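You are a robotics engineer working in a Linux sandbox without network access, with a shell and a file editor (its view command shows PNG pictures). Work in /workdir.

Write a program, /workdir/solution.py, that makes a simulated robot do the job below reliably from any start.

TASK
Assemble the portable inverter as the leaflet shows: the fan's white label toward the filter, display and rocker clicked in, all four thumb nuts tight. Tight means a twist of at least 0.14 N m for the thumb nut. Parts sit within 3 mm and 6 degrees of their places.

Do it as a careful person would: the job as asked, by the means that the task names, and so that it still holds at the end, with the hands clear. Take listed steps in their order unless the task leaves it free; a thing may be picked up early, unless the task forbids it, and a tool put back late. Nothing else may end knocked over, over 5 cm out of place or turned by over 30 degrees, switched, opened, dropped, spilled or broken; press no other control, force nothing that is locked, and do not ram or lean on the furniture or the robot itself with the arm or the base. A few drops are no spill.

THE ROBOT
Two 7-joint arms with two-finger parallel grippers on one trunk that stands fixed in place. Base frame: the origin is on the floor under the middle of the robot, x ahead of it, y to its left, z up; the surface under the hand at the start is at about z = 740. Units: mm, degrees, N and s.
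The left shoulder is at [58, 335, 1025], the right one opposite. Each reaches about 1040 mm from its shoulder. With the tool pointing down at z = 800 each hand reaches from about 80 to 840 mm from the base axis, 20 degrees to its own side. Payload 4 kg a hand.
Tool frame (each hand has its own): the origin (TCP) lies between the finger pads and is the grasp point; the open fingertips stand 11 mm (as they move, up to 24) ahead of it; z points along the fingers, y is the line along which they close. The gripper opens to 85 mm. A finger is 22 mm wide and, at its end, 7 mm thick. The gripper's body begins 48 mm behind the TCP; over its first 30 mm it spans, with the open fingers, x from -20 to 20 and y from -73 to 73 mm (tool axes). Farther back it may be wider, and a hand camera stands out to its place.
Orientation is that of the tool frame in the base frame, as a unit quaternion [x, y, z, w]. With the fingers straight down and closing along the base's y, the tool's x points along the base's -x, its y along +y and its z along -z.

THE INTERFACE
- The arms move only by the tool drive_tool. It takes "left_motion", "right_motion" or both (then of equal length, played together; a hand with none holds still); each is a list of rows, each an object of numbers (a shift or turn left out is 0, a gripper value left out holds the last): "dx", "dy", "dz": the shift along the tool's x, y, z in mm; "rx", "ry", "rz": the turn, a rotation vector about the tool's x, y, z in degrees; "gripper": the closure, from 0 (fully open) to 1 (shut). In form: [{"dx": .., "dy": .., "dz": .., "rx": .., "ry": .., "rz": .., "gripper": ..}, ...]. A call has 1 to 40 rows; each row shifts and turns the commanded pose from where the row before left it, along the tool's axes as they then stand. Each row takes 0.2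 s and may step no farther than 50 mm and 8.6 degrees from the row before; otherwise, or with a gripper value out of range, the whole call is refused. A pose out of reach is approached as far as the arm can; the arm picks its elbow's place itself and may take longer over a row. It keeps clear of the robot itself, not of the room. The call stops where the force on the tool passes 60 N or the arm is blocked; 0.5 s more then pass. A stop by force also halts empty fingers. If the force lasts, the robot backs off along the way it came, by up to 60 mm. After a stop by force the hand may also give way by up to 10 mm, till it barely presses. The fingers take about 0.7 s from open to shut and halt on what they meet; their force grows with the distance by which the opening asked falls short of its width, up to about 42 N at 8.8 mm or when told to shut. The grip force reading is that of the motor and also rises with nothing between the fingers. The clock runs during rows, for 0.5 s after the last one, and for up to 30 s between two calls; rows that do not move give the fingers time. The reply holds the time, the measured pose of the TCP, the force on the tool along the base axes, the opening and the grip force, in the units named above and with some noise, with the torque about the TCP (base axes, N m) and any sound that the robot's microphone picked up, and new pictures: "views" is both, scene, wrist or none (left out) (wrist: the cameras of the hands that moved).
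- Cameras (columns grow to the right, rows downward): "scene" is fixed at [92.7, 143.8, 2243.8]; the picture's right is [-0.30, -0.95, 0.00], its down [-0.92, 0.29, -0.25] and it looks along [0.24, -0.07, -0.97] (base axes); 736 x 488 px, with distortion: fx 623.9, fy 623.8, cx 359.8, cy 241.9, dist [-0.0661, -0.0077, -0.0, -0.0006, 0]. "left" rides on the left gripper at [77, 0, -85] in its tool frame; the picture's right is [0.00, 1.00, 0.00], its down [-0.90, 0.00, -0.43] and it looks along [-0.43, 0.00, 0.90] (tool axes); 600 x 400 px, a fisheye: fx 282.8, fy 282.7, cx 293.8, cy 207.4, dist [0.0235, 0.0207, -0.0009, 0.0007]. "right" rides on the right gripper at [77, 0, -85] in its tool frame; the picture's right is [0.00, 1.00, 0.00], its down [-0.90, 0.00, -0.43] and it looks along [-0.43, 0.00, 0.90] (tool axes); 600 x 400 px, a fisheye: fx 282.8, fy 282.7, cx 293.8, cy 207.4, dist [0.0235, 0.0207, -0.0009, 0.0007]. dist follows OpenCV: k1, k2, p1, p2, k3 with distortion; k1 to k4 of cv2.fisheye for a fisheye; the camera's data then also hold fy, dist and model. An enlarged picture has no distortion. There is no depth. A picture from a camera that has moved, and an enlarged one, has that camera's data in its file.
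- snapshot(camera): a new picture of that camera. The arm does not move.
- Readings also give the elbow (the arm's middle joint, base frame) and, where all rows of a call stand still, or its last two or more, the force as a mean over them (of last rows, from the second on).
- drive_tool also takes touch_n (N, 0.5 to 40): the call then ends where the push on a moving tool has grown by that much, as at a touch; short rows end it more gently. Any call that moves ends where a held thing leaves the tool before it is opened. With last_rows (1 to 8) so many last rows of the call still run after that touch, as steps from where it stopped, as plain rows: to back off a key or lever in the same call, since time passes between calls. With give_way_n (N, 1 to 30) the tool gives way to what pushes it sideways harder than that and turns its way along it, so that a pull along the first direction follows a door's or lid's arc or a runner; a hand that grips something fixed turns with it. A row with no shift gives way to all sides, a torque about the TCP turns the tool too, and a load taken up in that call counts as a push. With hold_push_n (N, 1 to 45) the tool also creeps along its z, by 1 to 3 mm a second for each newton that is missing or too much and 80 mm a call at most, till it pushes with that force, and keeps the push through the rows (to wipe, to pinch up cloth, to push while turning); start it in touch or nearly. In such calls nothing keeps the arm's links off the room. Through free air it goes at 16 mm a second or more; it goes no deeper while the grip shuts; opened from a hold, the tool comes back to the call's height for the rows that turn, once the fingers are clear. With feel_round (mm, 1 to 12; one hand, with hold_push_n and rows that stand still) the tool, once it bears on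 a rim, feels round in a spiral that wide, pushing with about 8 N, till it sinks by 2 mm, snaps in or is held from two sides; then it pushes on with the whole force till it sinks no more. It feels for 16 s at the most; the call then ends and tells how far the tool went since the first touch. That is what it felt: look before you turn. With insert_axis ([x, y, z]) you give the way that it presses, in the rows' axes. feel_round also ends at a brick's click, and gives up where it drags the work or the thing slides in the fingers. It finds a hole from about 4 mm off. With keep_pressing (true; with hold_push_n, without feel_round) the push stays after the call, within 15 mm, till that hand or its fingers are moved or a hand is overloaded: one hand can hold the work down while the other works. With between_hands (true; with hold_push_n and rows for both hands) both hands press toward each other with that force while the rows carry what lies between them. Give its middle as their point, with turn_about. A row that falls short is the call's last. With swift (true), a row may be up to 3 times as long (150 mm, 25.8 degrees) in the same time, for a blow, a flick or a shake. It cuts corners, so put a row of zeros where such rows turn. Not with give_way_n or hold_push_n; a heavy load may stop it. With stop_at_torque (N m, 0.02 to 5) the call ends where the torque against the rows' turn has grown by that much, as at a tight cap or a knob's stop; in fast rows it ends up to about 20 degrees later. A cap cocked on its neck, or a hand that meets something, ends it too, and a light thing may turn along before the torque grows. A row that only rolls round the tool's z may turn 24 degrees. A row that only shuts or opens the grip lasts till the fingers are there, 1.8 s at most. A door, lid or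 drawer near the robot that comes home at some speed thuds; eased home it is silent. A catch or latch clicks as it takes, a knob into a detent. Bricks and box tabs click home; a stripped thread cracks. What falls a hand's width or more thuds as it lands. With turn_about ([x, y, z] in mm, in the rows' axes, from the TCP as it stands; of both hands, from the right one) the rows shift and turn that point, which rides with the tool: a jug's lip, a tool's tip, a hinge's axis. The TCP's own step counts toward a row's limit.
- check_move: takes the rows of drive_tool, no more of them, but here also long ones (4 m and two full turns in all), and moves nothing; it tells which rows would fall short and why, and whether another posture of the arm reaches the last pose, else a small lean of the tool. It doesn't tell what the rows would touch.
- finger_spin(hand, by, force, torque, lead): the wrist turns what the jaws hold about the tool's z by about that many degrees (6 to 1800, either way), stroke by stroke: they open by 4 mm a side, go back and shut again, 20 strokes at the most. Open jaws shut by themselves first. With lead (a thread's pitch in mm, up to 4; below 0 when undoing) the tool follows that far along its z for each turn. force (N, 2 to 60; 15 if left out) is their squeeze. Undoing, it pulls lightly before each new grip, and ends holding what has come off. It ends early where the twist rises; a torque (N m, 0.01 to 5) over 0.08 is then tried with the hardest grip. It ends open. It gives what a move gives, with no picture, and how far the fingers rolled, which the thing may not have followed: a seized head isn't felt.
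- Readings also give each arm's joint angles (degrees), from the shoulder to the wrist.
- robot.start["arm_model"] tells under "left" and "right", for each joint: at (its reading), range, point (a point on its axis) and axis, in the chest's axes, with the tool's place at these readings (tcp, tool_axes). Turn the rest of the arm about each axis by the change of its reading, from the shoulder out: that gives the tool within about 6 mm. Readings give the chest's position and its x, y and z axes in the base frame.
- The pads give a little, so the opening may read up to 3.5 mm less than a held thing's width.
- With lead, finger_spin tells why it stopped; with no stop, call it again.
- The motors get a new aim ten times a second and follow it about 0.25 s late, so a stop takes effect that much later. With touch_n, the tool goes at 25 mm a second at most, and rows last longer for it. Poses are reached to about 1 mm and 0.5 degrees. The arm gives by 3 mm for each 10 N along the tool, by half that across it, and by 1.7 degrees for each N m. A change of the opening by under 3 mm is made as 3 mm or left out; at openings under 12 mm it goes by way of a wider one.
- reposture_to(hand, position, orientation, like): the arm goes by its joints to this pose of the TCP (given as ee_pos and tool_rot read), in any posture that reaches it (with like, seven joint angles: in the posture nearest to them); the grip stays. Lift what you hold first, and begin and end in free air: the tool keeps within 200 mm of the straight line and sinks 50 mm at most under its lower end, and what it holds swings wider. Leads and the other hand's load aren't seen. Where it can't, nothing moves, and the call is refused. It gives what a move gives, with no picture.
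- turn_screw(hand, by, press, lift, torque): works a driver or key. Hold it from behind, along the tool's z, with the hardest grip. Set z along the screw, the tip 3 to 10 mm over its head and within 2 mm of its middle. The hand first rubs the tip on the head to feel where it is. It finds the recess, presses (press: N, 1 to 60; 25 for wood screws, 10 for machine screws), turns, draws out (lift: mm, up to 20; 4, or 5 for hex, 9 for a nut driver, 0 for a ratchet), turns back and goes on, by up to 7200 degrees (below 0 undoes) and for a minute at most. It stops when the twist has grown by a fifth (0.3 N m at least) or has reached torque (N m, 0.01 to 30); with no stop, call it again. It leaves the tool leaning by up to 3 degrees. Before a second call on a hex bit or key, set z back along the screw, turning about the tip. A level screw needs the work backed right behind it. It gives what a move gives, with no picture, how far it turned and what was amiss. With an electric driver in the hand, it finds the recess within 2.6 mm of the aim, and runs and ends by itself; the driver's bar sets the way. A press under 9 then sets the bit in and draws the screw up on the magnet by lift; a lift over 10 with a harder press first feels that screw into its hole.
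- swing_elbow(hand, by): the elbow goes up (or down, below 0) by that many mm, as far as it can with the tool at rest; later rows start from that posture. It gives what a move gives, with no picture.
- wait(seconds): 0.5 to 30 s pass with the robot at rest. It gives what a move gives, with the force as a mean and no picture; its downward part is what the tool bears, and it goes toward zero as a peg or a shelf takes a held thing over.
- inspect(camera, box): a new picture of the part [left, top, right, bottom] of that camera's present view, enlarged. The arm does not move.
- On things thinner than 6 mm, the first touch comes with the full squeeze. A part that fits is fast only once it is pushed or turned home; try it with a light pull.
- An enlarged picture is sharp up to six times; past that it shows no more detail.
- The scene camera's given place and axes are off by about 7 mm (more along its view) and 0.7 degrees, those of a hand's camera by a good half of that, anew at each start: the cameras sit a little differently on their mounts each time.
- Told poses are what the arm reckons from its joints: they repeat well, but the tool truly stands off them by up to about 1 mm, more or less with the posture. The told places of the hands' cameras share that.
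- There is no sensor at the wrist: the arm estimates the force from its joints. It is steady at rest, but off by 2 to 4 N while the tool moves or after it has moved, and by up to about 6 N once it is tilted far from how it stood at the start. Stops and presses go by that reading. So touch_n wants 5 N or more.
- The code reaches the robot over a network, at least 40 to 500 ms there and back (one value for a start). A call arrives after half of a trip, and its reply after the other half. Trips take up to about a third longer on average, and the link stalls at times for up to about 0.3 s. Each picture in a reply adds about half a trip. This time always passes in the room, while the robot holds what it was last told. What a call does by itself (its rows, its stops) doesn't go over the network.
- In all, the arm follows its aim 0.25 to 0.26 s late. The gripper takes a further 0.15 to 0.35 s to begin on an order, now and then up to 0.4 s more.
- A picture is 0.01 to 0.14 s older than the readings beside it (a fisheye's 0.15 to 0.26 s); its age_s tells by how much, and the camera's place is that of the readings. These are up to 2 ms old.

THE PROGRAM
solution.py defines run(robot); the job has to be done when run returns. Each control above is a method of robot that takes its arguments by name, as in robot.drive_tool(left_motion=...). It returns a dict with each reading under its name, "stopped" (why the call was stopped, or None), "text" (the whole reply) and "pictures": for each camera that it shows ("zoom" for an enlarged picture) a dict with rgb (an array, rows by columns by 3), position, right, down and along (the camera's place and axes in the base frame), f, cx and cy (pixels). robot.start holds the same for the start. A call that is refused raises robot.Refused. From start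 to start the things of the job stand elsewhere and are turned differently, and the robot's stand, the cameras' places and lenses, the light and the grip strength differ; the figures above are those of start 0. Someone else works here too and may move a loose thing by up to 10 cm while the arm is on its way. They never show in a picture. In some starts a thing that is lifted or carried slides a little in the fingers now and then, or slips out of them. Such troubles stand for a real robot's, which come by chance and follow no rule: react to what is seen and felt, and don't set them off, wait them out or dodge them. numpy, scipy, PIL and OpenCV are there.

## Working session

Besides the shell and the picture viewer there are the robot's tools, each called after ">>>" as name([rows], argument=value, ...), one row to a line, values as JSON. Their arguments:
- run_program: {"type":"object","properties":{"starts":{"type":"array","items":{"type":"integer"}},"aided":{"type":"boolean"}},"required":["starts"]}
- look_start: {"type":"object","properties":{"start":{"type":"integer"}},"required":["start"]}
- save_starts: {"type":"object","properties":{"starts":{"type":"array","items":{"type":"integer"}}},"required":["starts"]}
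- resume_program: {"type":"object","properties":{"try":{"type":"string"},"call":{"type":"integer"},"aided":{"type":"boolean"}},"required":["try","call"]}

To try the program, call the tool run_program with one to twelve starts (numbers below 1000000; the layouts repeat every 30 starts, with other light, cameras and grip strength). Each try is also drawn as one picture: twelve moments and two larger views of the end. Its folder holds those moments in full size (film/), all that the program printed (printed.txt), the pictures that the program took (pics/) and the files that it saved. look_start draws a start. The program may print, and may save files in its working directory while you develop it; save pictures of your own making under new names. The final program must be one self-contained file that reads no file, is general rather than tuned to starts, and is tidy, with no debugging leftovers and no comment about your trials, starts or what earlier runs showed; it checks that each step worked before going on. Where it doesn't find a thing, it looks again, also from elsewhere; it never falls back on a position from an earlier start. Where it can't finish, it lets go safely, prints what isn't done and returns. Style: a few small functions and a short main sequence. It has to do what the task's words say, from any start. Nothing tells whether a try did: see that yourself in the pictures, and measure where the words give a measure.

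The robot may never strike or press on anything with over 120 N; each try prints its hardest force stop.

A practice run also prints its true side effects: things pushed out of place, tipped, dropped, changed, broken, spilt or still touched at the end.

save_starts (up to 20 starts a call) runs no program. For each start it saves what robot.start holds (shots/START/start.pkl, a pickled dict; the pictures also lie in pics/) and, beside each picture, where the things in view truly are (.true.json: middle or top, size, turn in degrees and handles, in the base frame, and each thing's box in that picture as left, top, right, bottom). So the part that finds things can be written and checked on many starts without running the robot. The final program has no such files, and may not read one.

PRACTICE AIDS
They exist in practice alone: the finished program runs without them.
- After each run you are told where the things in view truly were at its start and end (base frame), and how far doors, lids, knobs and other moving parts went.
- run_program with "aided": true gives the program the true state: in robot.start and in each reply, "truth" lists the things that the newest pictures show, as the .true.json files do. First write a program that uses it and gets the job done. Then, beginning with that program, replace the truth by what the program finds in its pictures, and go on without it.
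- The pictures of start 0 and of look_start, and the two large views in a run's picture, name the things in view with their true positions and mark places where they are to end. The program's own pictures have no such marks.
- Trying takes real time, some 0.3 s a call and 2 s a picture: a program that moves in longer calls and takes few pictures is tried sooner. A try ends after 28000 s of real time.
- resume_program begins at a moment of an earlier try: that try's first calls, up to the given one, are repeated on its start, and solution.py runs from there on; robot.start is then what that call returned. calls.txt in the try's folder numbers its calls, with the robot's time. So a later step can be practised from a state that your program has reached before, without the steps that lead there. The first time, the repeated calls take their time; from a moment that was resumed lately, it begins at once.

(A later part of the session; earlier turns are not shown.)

View /tmp/a.png

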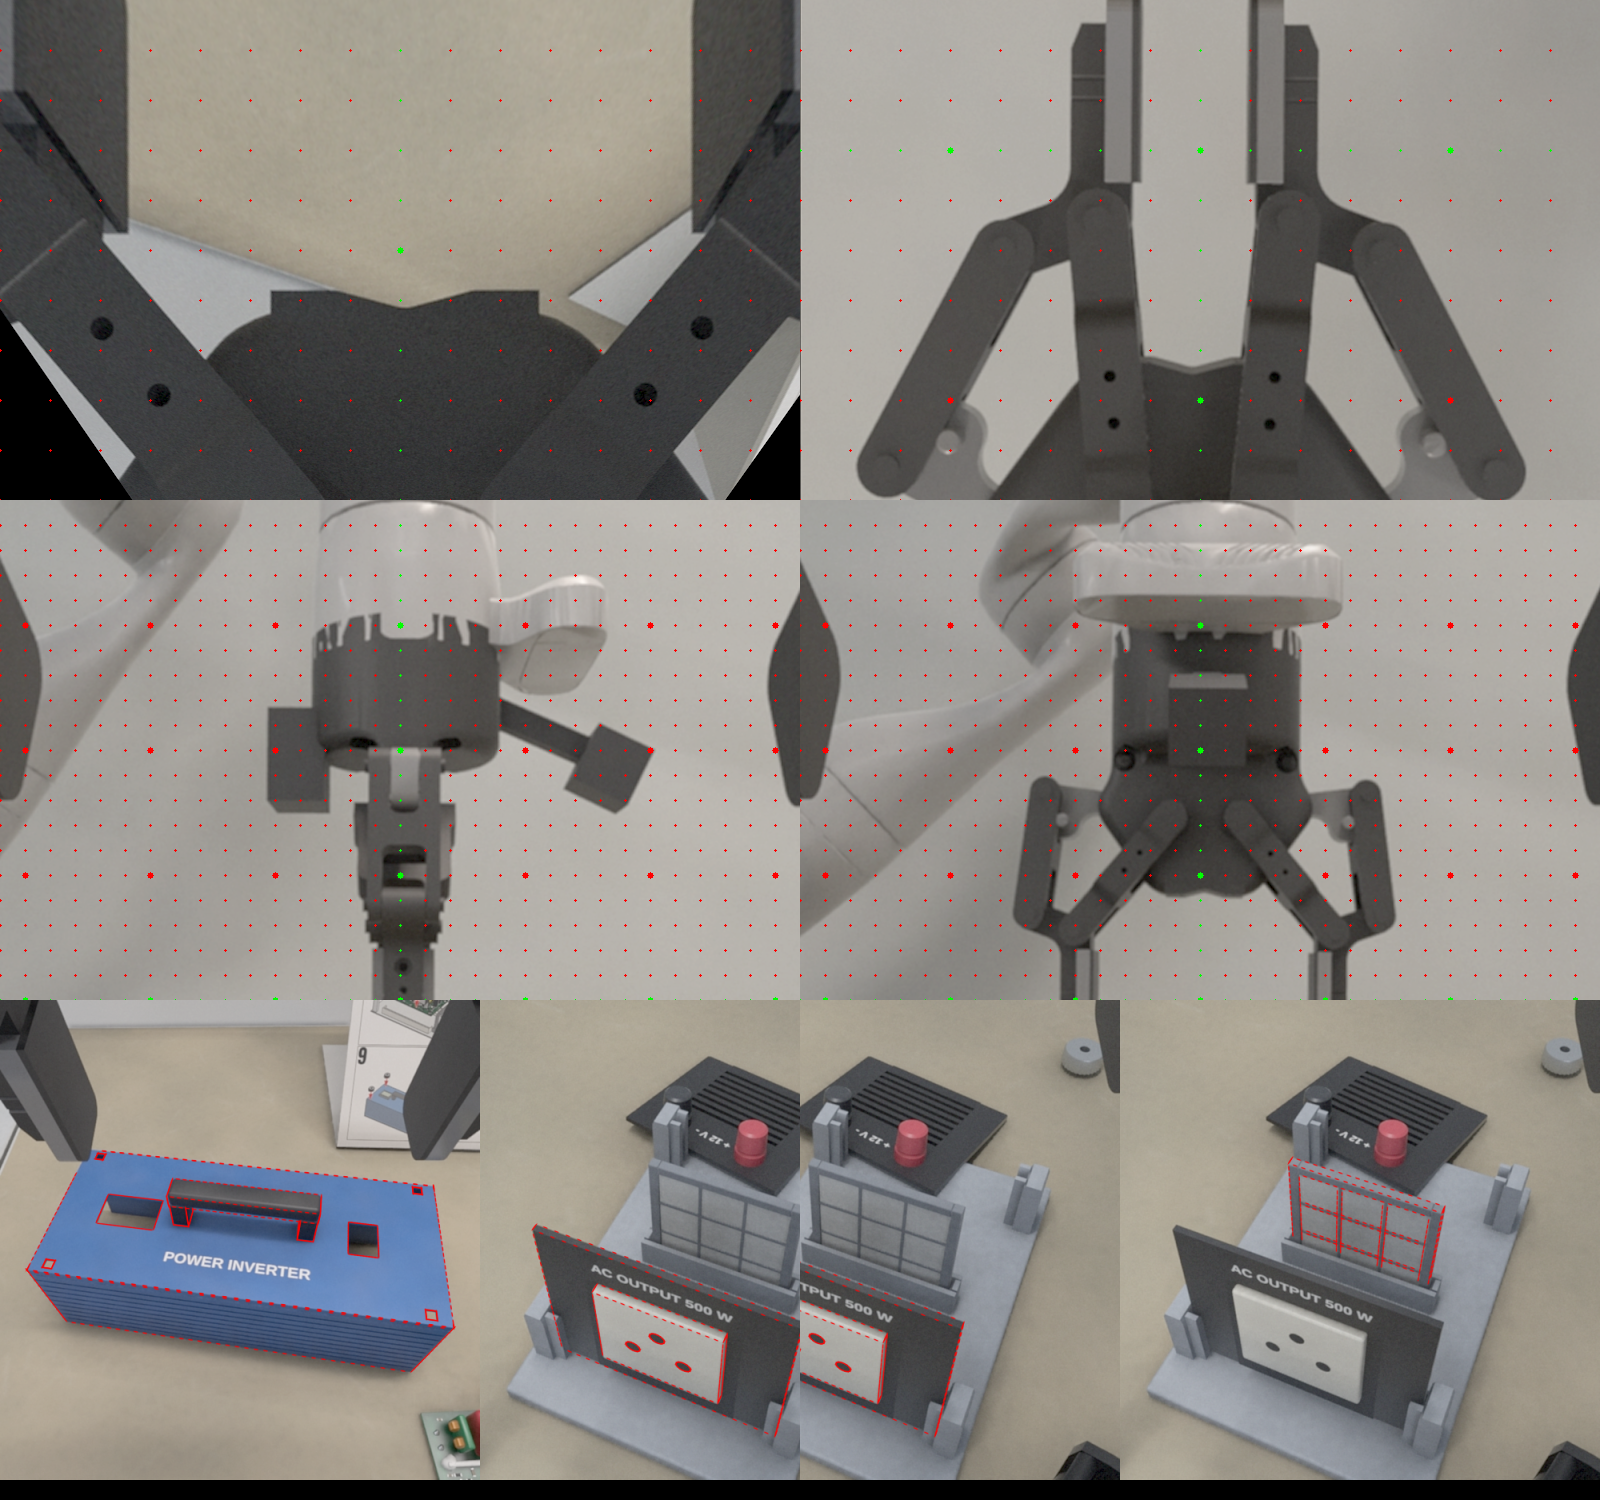

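```bash
cd /workdir && ls -la . dev src runs && cat src/a_geometry.py src/c_edges.py
```

```text
.:
total 44
drwxr-xr-x  8 agent agent 4096 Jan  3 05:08 .
drwxr-xr-x 22 root  root  4096 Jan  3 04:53 ..
drwxr-xr-x  2 agent agent 4096 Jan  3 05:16 dev
drwxr-xr-x  2 agent agent 4096 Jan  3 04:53 pics
drwxr-xr-x 10 agent agent 4096 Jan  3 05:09 runs
drwxr-xr-x 42 agent agent 4096 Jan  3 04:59 shots
-rw-r--r--  1 agent agent 7502 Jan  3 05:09 solution.py
drwxr-xr-x  2 agent agent 4096 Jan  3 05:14 src
drwxr-xr-x  3 agent agent 4096 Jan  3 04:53 start0

dev:
total 68
drwxr-xr-x 2 agent agent 4096 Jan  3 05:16 .
drwxr-xr-x 8 agent agent 4096 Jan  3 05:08 ..
-rw-r--r-- 1 agent agent 4560 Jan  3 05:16 ba.py
-rw-r--r-- 1 agent agent 3042 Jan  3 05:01 base.py
-rw-r--r-- 1 agent agent  657 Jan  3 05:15 dims_chassis.txt
-rw-r--r-- 1 agent agent 3014 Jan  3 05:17 dims_parts.txt
-rw-r--r-- 1 agent agent 2954 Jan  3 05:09 e1.py
-rw-r--r-- 1 agent agent 1506 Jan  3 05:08 kin.py
-rw-r--r-- 1 agent agent 1950 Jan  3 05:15 m_chassis.py
-rw-r--r-- 1 agent agent 1121 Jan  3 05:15 m_finger.py
-rw-r--r-- 1 agent agent 6480 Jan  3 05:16 m_parts.py
-rw-r--r-- 1 agent agent  874 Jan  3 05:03 mont.py
-rw-r--r-- 1 agent agent  293 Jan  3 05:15 mount3.pkl
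-rw-r--r-- 1 agent agent 1129 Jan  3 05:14 pick.py
-rw-r--r-- 1 agent agent  703 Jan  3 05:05 reach.py

runs:
total 40
drwxr-xr-x 10 agent agent 4096 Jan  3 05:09 .
drwxr-xr-x  8 agent agent 4096 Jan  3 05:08 ..
drwxr-xr-x  4 agent agent 4096 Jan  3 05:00 003_start3
drwxr-xr-x  4 agent agent 4096 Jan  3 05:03 004_start3
drwxr-xr-x  4 agent agent 4096 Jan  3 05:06 005_start0
drwxr-xr-x  4 agent agent 4096 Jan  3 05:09 006_start17
drwxr-xr-x  4 agent agent 4096 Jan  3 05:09 006_start21
drwxr-xr-x  4 agent agent 4096 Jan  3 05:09 006_start26
drwxr-xr-x  4 agent agent 4096 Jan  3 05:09 006_start6
drwxr-xr-x  4 agent agent 4096 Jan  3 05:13 007_start3

src:
total 20
drwxr-xr-x 2 agent agent 4096 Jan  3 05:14 .
drwxr-xr-x 8 agent agent 4096 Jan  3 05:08 ..
-rw-r--r-- 1 agent agent 3962 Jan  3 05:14 a_geometry.py
-rw-r--r-- 1 agent agent 7232 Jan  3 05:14 c_edges.py
"""Assembles the portable inverter. Units: mm, degrees, N; poses are 4x4 matrices."""
import itertools
from dataclasses import dataclass, field

import cv2
import numpy as np
from scipy import ndimage
from scipy.spatial.transform import Rotation

TABLE_Z = 740.0


class Trouble(Exception):
    """A step did not work out."""


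# ---------------------------------------------------------------- geometry

def shift(x=0.0, y=0.0, z=0.0):
    pose = np.eye(4)
    pose[:3, 3] = x, y, z
    return pose


def turn(x=0.0, y=0.0, z=0.0):
    """The pose of a rotation vector."""
    pose = np.eye(4)
    pose[:3, :3] = cv2.Rodrigues(np.radians([x, y, z]))[0]
    return pose


def inverse(pose):
    return np.linalg.inv(pose)


def apply(pose, points):
    return np.asarray(points, float) @ pose[:3, :3].T + pose[:3, 3]


def unit(vectors):
    return vectors / (np.linalg.norm(vectors, axis=-1, keepdims=True) + 1e-12)


def rotation_of(pose):
    return Rotation.from_matrix(pose[:3, :3]).as_rotvec(degrees=True)


def heading(vector):
    return np.degrees(np.arctan2(vector[1], vector[0]))


def apart(a, b):
    """Distance and angle between two poses."""
    return np.linalg.norm(a[:3, 3] - b[:3, 3]), np.linalg.norm(rotation_of(inverse(a) @ b))


class Shape:
    """A thing in its own frame: solid boxes, and the lines that a camera sees on it."""

    def __init__(self, spacing=3.0):
        self.spacing = spacing
        self.boxes = np.zeros((0, 2, 3))
        self.marks = np.zeros((0, 7))  # point, direction, radius of a round outline

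    def line(self, start, end, radius=0.0):
        start, end = np.array(start, float), np.array(end, float)
        length = np.linalg.norm(end - start)
        count = max(1, round(2.2 * np.sqrt(length / self.spacing)))
        marks = [[*(start + (end - start) * (i + 0.8) / (count + 0.6)), *unit(end - start), radius]
                 for i in range(count)]
        self.marks = np.vstack([self.marks, marks])

    def outline(self, corners):
        for start, end in zip(corners, corners[1:] + corners[:1]):
            self.line(start, end)

    def frame(self, xs, ys, zs):
        """The edges of a box, or of a rectangle where one range is a single number."""
        corners = list(itertools.product(*map(np.atleast_1d, (xs, ys, zs))))
        for start, end in itertools.combinations(corners, 2):
            if np.count_nonzero(np.subtract(start, end)) == 1:
                self.line(start, end)

    def solid(self, xs, ys, zs):
        self.boxes = np.vstack([self.boxes, [np.sort([xs, ys, zs]).T]])

    def box(self, xs, ys, zs):
        self.solid(xs, ys, zs)
        self.frame(xs, ys, zs)

    def ring(self, centre, radius, axis=2):
        u, v = np.delete(np.eye(3), axis, 0)
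        angles = np.linspace(0, 2 * np.pi, round(10 * np.sqrt(radius / self.spacing)), endpoint=False)
        marks = [[*(centre + radius * (c * u + s * v)), *(c * v - s * u), 0]
                 for c, s in zip(np.cos(angles), np.sin(angles))]
        self.marks = np.vstack([self.marks, marks])

    def rod(self, start, end, radius):
        self.line(start, end, radius)
        self.line(start, end, -radius)
        pad = 0.85 * radius * np.equal(start, end)
        self.solid(*zip(np.minimum(start, end) - pad, np.maximum(start, end) + pad))

    def corners(self):
        return np.array([corner for box in self.boxes for corner in itertools.product(*box.T)])

    def middle(self):
        return (self.boxes[:, 0].min(0) + self.boxes[:, 1].max(0)) / 2


def hidden(points, eye, boxes, margin):
    """Which points have one of the boxes, grown by the margin, between them and the eye."""
    rays = (eye - points)[:, None, :] + 1e-9
    low = (boxes[:, 0] - margin - points[:, None, :]) / rays
    high = (boxes[:, 1] + margin - points[:, None, :]) / rays
    enter, leave = np.minimum(low, high).max(2), np.maximum(low, high).min(2)
    return ((enter < leave) & (leave > 0) & (enter < 1)).any(1)


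# ---------------------------------------------------------------- fitting shapes to pictures

FLAT, FREE = (0, 1, 5), (0, 1, 2, 3, 4, 5)  # freedoms: shifts along and turns about x, y, z


def camera_pose(picture):
    pose = np.eye(4)
    pose[:3] = np.stack([picture[key] for key in ("right", "down", "along", "position")], 1)
    return pose


def sample(image, pixels, outside=0):
    flat = np.asarray(pixels, np.float32).reshape(-1, 2)
    padded = np.pad(flat, ((0, 1024 - len(flat) % 1024), (0, 0))).reshape(-1, 1024, 2)
    values = cv2.remap(image, padded, None, cv2.INTER_LINEAR, borderValue=outside)
    return values.reshape(-1, *image.shape[2:])[:len(flat)].reshape(pixels.shape[:-1] + image.shape[2:])


class View:
    """An enlarged picture, its camera's pose, and the (pose, shape) pairs that block the sight."""

    def __init__(self, picture, pose, blockers=()):
        self.rgb, self.focal = picture["rgb"], picture["f"]
        self.centre = np.array([picture["cx"], picture["cy"]])
        self.pose, self.eye, self.blockers = pose, pose[:3, 3], list(blockers)
        self.image = cv2.GaussianBlur(self.rgb.astype(np.float32), (0, 0), 0.7)
        slopes = np.linalg.norm(self.image[::4, 2:] - self.image[::4, :-2], axis=2) / 2
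        self.grain = max(1.5, 2.2 * float(np.percentile(slopes, 40)))

    def project(self, points):
        local = (points - self.eye) @ self.pose[:3, :3]
        return self.centre + self.focal * local[..., :2] / np.maximum(local[..., 2:], 1)

    def sees(self, points, others=(), border=4):
        pixels = self.project(points)
        seen = ((pixels > border) & (pixels < np.array(self.rgb.shape[1::-1]) - 1 - border)).all(1)
        for pose, shape in [*self.blockers, *others]:
            back = inverse(pose)
            seen[seen] = ~hidden(apply(back, points[seen]), apply(back, self.eye), shape.boxes, 0.8)
        return seen


def marks_from(view, shape, pose):
    """Places and directions of the shape's marks, round outlines as this view has them."""
    points, ways = apply(pose, shape.marks[:, :3]), shape.marks[:, 3:6] @ pose[:3, :3].T
    return points + shape.marks[:, 6:] * unit(np.cross(ways, points - view.eye)), ways


def visible_marks(view, shape, pose, others=()):
    points, ways = marks_from(view, shape, pose)
    seen = view.sees(points, others) & (np.abs((unit(points - view.eye) * ways).sum(1)) < 0.97)
    back = inverse(pose)
    seen[seen] = ~hidden(apply(back, points[seen]), apply(back, view.eye), shape.boxes, -0.05)
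    return seen


def scan_across(view, points, ways, reach):
    """Slope of the picture across each mark, and pixels across it per mm that it moves."""
    pixels = view.project(points)
    along = unit(view.project(points + 0.1 * ways) - pixels)
    across = along[:, ::-1] * [-1, 1]
    grid = pixels[:, None] + np.arange(-reach - 1, reach + 2)[:, None] * across[:, None]
    limit = np.array(view.rgb.shape[1::-1]) - 1
    colours = sum(sample(view.image, np.clip(grid + k * along[:, None], 0, limit)) for k in (-3, -1, 1, 3)) / 4
    slopes = np.linalg.norm(colours[:, 2:] - colours[:, :-2], axis=2) / (2 * view.grain)
    gains = np.stack([((view.project(points + 0.1 * axis) - pixels) * across).sum(1) / 0.1 for axis in np.eye(3)], 1)
    return slopes, gains


def scan(views, shape, pose, reach, others):
    """Slopes across all marks in sight, and how the six freedoms move the marks."""
    slopes, gains = [], []
    for view in views:
        points, ways = marks_from(view, shape, pose)
        seen = visible_marks(view, shape, pose, others)
        slope, gain = scan_across(view, points[seen], ways[seen], reach)
        levers = points[seen] - apply(pose, shape.middle())
        slopes.append(slope)
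        gains.append(np.hstack([gain, np.radians(np.cross(levers, gain))]))
    return np.vstack(slopes), np.vstack(gains)


def nearest_edges(slopes, spread):
    """For each mark, the offset in pixels of the likeliest edge and how clear that edge is."""
    left, middle, right = slopes[:, :-2], slopes[:, 1:-1], slopes[:, 2:]
    clear = np.where((middle >= left) & (middle > right), middle ** 2 / (1 + middle ** 2), 0)
    offsets = np.arange(middle.shape[1]) - middle.shape[1] // 2 + np.clip(
        (right - left) / (2 * np.maximum(2 * middle - left - right, 1e-6)), -0.5, 0.5)
    best = (clear * middle ** 0.25 * np.exp(-0.5 * (offsets / spread) ** 2)).argmax(1)
    rows = np.arange(len(best))
    return offsets[rows, best], clear[rows, best]


def moved(shape, pose, step):
    middle = apply(pose, shape.middle())
    return shift(*(middle + step[:3])) @ turn(*step[3:]) @ shift(*-middle) @ pose


@dataclass
class Fit:
    pose: np.ndarray
    support: float  # share of the marks in sight that lie on an edge of the picture


def refine(views, shape, pose, freedoms=FLAT, others=(), spreads=(4, 3, 2, 1.5, 1, 1)):
    """Draws the shape onto the nearest edges."""
    for spread in spreads:
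        slopes, gains = scan(views, shape, pose, int(2 * spread) + 2, others)
        if len(slopes) < 12:
            return Fit(pose, 0.0)
        offsets, clear = nearest_edges(slopes, spread)
        gains, step = gains[:, freedoms], np.zeros(len(freedoms))
        for _ in range(4):
            weights = clear ** 2 / (1 + ((offsets - gains @ step) / (0.7 * spread)) ** 2) ** 2
            weighted = gains.T * weights
            step = np.linalg.solve(weighted @ gains + 0.3 * np.eye(len(step)), weighted @ offsets)
        pose = moved(shape, pose, step @ np.eye(6)[list(freedoms)])
    return Fit(pose, float(np.sum(clear * np.exp(-0.5 * ((offsets - gains @ step) / 1.2) ** 2)) / (len(clear) + 5)))


def snap(views, shape, pose, spans, others=()):
    """The pose within the spans of the six freedoms that puts most marks on edges."""
    spans = np.array(spans, float)
    gains = scan(views, shape, pose, 1, others)[1]
    if len(gains) < 12:
        return pose
    reach = int(np.clip(np.percentile(np.linalg.norm(gains * spans, axis=1), 90) * 1.5, 6, 150))
    slopes, gains = scan(views, shape, pose, reach, others)
    peaks = (slopes == ndimage.maximum_filter1d(slopes, 3, axis=1)) * slopes ** 2 / (3 + slopes ** 2)
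    random = np.random.default_rng(0)
    steps = random.uniform(-1, 1, (3000, 6)) * spans
    steps[0] = 0
    for blur in np.geomspace(max(reach / 12, 1.5), 1.0, 6):
        fade = np.exp(-0.5 * (np.arange(-int(2 * blur), int(2 * blur) + 1) / blur) ** 2)
        merit = np.exp(ndimage.grey_dilation(np.log(peaks + 1e-3), structure=np.log(fade)[None]))
        merit[:, [0, -1]] = 0
        columns = np.clip(np.rint(steps @ gains.T).astype(int) + reach, 0, 2 * reach)
        best = steps[np.argsort(-merit[np.arange(len(merit)), columns].sum(1))[:40]]
        steps = np.vstack([best, np.repeat(best, 30, 0) + random.normal(size=(1200, 6)) * spans * blur / reach])
    return moved(shape, pose, steps[0])


def fit(views, shape, pose, spans, others=()):
    """Finds the shape near a pose; a span of 0 fixes that freedom."""
    freedoms = tuple(np.flatnonzero(spans))
    starts = pose, snap(views, shape, pose, spans, others)
    return max((refine(views, shape, start, freedoms, others) for start in starts), key=lambda found: found.support)
```

```bash
cd /workdir && cat dev/base.py dev/kin.py dev/e1.py dev/reach.py dev/mont.py
```

```text
import numpy as np, cv2, pickle, time, json
from scipy.spatial.transform import Rotation as Rot

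def pose_of(r, hand):
    T = np.eye(4); T[:3,:3] = Rot.from_quat(r[hand+'_tool_rot']).as_matrix(); T[:3,3] = r[hand+'_ee_pos']; return T
def mk(p, R):
    T = np.eye(4); T[:3,:3] = R; T[:3,3] = p; return T
def Rz(a): return Rot.from_euler('z', a, degrees=True).as_matrix()
def Ry(a): return Rot.from_euler('y', a, degrees=True).as_matrix()
def Rx(a): return Rot.from_euler('x', a, degrees=True).as_matrix()
DOWN = np.diag([-1., 1, -1])
def rows_between(A, B, step=40., turn=8.):
    d = B[:3,3]-A[:3,3]; rv = Rot.from_matrix(A[:3,:3].T@B[:3,:3]).as_rotvec()
    n = max(1, int(np.ceil(max(np.linalg.norm(d)/step, np.degrees(np.linalg.norm(rv))/turn))))
    rows=[]; R=A[:3,:3]
    for i in range(n):
        s = R.T@d/n; w=np.degrees(rv)/n
        rows.append(dict(zip(('dx','dy','dz','rx','ry','rz'), map(float,(*s,*w)))))
        R = R@Rot.from_rotvec(rv/n).as_matrix()
    return rows
class Bot:
    def __init__(s, robot):
        s.robot=robot; s.r=robot.start
    def pose(s, h): return pose_of(s.r, h)
    def drive(s, h, rows, **k):
        for i in range(0,len(rows),40):
            s.r = s.robot.drive_tool(**{h+'_motion':rows[i:i+40]}, **k)
            if s.r['stopped']: print('STOPPED', s.r['stopped']); break
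        return s.r
    def move(s, h, T, step=40., turn=8., grip=None, **k):
        rows = rows_between(s.pose(h), T, step, turn)
        if grip is not None: rows[0]['gripper']=grip
        return s.drive(h, rows, **k)
CAM = np.array([77.,0,-85]); CAMDIR=np.array([-0.43,0,0.9028])
def look_pose(target, dist, yaw=0, pitch=0):
    R = Rz(yaw)@DOWN@Ry(pitch)
    return mk(np.array(target)-R@(CAM+CAMDIR*dist), R)
def things(r, name): return [t for t in r['truth'] if t['name']==name] if isinstance(r['truth'],list) else [t for t in r['truth']['things'] if t['name']==name]
def fish_project(pic, P):
    P=np.atleast_2d(P)-pic['position']
    c=np.stack([P@pic['right'],P@pic['down'],P@pic['along']],1)
    r=np.hypot(c[:,0],c[:,1])+1e-9; th=np.arctan2(r,c[:,2]); k=pic['dist']
    d=th*(1+k[0]*th**2+k[1]*th**4+k[2]*th**6+k[3]*th**8)
    return np.stack([pic['cx']+pic['f']*d*c[:,0]/r, pic['cy']+pic['fy']*d*c[:,1]/r],1)
def cam_now(b,h):
    p=b.robot.start['pictures'][h] if h in b.robot.start['pictures'] else None
    T=b.pose(h); R=T[:3,:3]
    return dict(position=T[:3,3]+R@CAM,right=R@[0,1,0],down=R@[-0.9028,0,-0.43],along=R@CAMDIR,f=282.8,fy=282.7,cx=293.8,cy=207.4,dist=[0.0235,0.0207,-0.0009,0.0007])
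LOG=[]
def zoom(b,h,P,radius,tag=''):
    c=cam_now(b,h); u=fish_project(c,P)[0]; d=np.linalg.norm(np.array(P)-c['position'])
    w=282.8*np.arctan(radius/d)
    box=[max(0,u[0]-w),max(0,u[1]-w),min(600,u[0]+w),min(400,u[1]+w)]
    r=b.robot.inspect(camera=h,box=[int(x) for x in box])
    p=r['pictures']['zoom']; p['tag']=tag; p['hand']=h; p['tool']=b.pose(h); p['box']=box; p['truth']=r.get('truth'); p['opening']=b.r[h+'_opening']
    LOG.append(p); pickle.dump(LOG,open('log.pkl','wb'))
    return p
SH={'left':np.array([60,330,1025.]),'right':np.array([60,-330,1025.])}
def posture(h,T,swivel=0):
    w=T[:3,3]-309.5*T[:3,2]-SH[h]; D=np.linalg.norm(w); a,b=421.,314.5
    if D>a+b: return None
    az=np.degrees(np.arctan2(w[1],w[0]))
    q2=np.degrees(np.arccos(w[2]/D)-np.arccos((a*a+D*D-b*b)/(2*a*D)))
    q4=np.degrees(np.arccos((D*D-a*a-b*b)/(2*a*b)))
    U=Rot.from_rotvec(w/D*swivel,degrees=True).as_matrix()@Rz(az)@Ry(q2)
    if swivel==0: q1,q3=az,0
    else: q1,q2,q3=Rot.from_matrix(U).as_euler('ZYZ',degrees=True)
    q5,q6,q7=Rot.from_matrix((U@Ry(q4)).T@T[:3,:3]@Rz(180)).as_euler('ZYZ',degrees=True)
    s=1 if h=='left' else -1
    return [float(x) for x in(-s*q1,q2,s*q3,q4,s*q5,q6,s*q7)]
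def err(A,B): return np.round(A[:3,3]-B[:3,3],2), np.round(Rot.from_matrix(A[:3,:3]@B[:3,:3].T).as_rotvec(degrees=True),2)
def rep(b,h,T,sw=0):
    q=posture(h,T,sw)
    try: b.r=b.robot.reposture_to(hand=h,position=T[:3,3].tolist(),orientation=Rot.from_matrix(T[:3,:3]).as_quat().tolist(),like=q)
    except b.robot.Refused as e: print('refused',e)
    print('rep',h,b.r['time_s'],np.round(q) if q else None,b.r[h+'_joint angles'],b.r['stopped'])
def go(b,h,T,**k): return b.drive(h,rows_between(b.pose(h),T)+[{'dx':0}]*2,**k)
def zbox(b,h,box,tag):
    r=b.robot.inspect(camera=h,box=box)
    p=r['pictures']['zoom']; p['tag']=tag; p['hand']=h; p['tool']=b.pose(h); p['box']=box; p['truth']=r.get('truth'); p['opening']=b.r[h+'_opening']; p['q']=b.r[h+'_joint angles']
    LOG.append(p); return p
def run(robot):
    import sys; sys.stdout=open('log.txt','w',buffering=1)
    b=Bot(robot); t0=time.time()
    ch=np.array([529,-59,740.]); Rc=Rz(-69)
    rep(b,'left',mk([450,330,1100],Rz(30)@DOWN))
    def view(h,P,d,yaw,pitch,roll=0):
        R=Rz(yaw)@Rx(roll)@DOWN@Ry(pitch)
        T=mk(np.array(P)-R@(CAM+CAMDIR*d),R)
        q=posture(h,T)
        if q is None or abs(q[6])>172 or q[5]>115: print('skip',yaw,pitch,q); return False
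        rep(b,h,T); b.r=robot.wait(seconds=0.5); return True
    for h in ('right','left'):
        for yaw,pitch,roll in ((60,15,0),(110,0,0),(160,20,0),(205,0,0),(260,10,0),(300,-5,0),(0,-15,0),(0,10,20)) if h=='right' else ((-10,10,0),(21,-15,0),(70,20,0),(111,0,0),(170,10,0),(230,0,0),(280,10,0)):
            if view(h,ch+[0,0,30],300,yaw,pitch,roll):
                zoom(b,h,ch+[0,0,30],150,'chassis')
                zoom(b,h,ch+Rc@[100,0,30],70,'chassis+')
        view(h,[700,-420,740] if h=='right' else [420,520,740],250,30 if h=='right' else -20,0)
        zbox(b,h,[130,240,240,350],'finger'); zbox(b,h,[350,240,460,350],'finger')
        if h=='right':
            for g in (0.25,0.5,0.75,0.9,0):
                b.drive(h,[{'gripper':g}]+[{'dx':0}]*3); zbox(b,h,[130,220,460,400] if g<0.4 else [200,215,390,360],'fingerw')
            zbox(b,h,[130,240,240,350],'finger'); zbox(b,h,[350,240,460,350],'finger')
            T=b.pose(h)
            for name,rows in (('wait',None),('still',[{'dx':0}]*2),('tiny',[{'dx':0.01}]),('0.2',[{'dx':0.2},{'dx':0},{'dx':0}]),('2',[{'dz':-2}]),('roll',[{'rz':0.3}]),('grip',[{'gripper':0.0}])):
                for i in range(4):
                    if rows:
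                        b.drive(h,rows); r=rows[0]; T=T@mk([r.get('dx',0),0,r.get('dz',0)],Rz(r.get('rz',0)))
                    else: b.r=robot.wait(seconds=0.5)
                    print(name,*err(b.pose(h),T),b.r[h+'_contact_force'])
            for name,P,rad,d,vs in (('display',[333,-199,749],35,215,((-10,-42),(170,-35))),('nut',[371,-388,746],25,215,((-30,-42),)),('rocker',[354,-519,751],25,215,((-70,-42),)),('stand',[489,-314,775],80,300,((-20,-35),(-120,-10),(150,0))),('fan',[364,-260,770],45,260,((-100,-30),))):
                for yaw,pitch in vs:
                    go(b,h,mk([*b.pose(h)[:2,3],1020],b.pose(h)[:3,:3]))
                    T=look_pose(P,d,yaw,pitch); U=T.copy(); U[2,3]=1020
                    rep(b,h,U); go(b,h,T); zoom(b,h,P,rad,name)
            go(b,h,mk([*b.pose(h)[:2,3],1050],b.pose(h)[:3,:3]))
            rep(b,h,mk([450,-380,1100],Rz(-50)@DOWN))
        else:
            for name,P,rad,d,vs in (('board',[359,150,760],85,260,((-90,-30),(180,0),(90,25))),('cover',[546,313,790],110,380,((80,-30),(-60,0)))):
                for yaw,pitch in vs:
                    go(b,h,mk([*b.pose(h)[:2,3],1020],b.pose(h)[:3,:3]))
                    T=look_pose(P,d,yaw,pitch); U=T.copy(); U[2,3]=1020
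                    rep(b,h,U); go(b,h,T); zoom(b,h,P,rad,name)
import json,glob,numpy as np
def truth(i):
    T={}
    for f in glob.glob(f'/workdir/shots/{i}/pics/*.true.json'):
        for t in json.load(open(f))['things']: T[(t['name'],tuple(t['centre']))]=t
    return list(T.values())
if __name__=='__main__':
  for i in range(30):
    T=truth(i); c=[t for t in T if t['name']=='inverter chassis'][0]
    a=np.radians(c['yaw']); R=np.array([[np.cos(a),-np.sin(a)],[np.sin(a),np.cos(a)]])
    d=lambda p:(int(np.hypot(p[0]-60,p[1]-330)),int(np.hypot(p[0]-60,p[1]+330)))
    st=[d(c['centre'][:2]+R@[x,y]) for x in(120,-120) for y in (48,-48)]
    far=[(t['name'],d(t['centre'])) for t in T if min(d(t['centre']))>700]
    print(i,st,max(min(s) for s in st),far)
import sys,pickle,cv2,numpy as np
def mont(ims,n=3,out='/tmp/a.png',size=None):
    if size: ims=[cv2.resize(i,size,interpolation=cv2.INTER_AREA) for i in ims]
    h=max(i.shape[0] for i in ims); w=max(i.shape[1] for i in ims)
    ims=[np.pad(i,((0,h-i.shape[0]),(0,w-i.shape[1]),(0,0))) for i in ims]
    while len(ims)%n: ims.append(ims[0]*0)
    cv2.imwrite(out,np.vstack([np.hstack(ims[i:i+n]) for i in range(0,len(ims),n)]))
if __name__=='__main__':
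    L=pickle.load(open(sys.argv[1]+'/log.pkl','rb'))
    g=float(sys.argv[4]) if len(sys.argv)>4 else 1
    ims=[]
    for i,p in enumerate(L):
        if any(p['tag'].startswith(t) for t in sys.argv[2].split(',')):
            im=np.ascontiguousarray((255*(p['rgb'][::-1,::-1,::-1]/255.)**g).astype(np.uint8)); cv2.putText(im,f"{i} f={p['f']:.0f}",(5,20),0,0.6,(0,0,255),2); ims.append(im)
    mont(ims,3,sys.argv[3])
```

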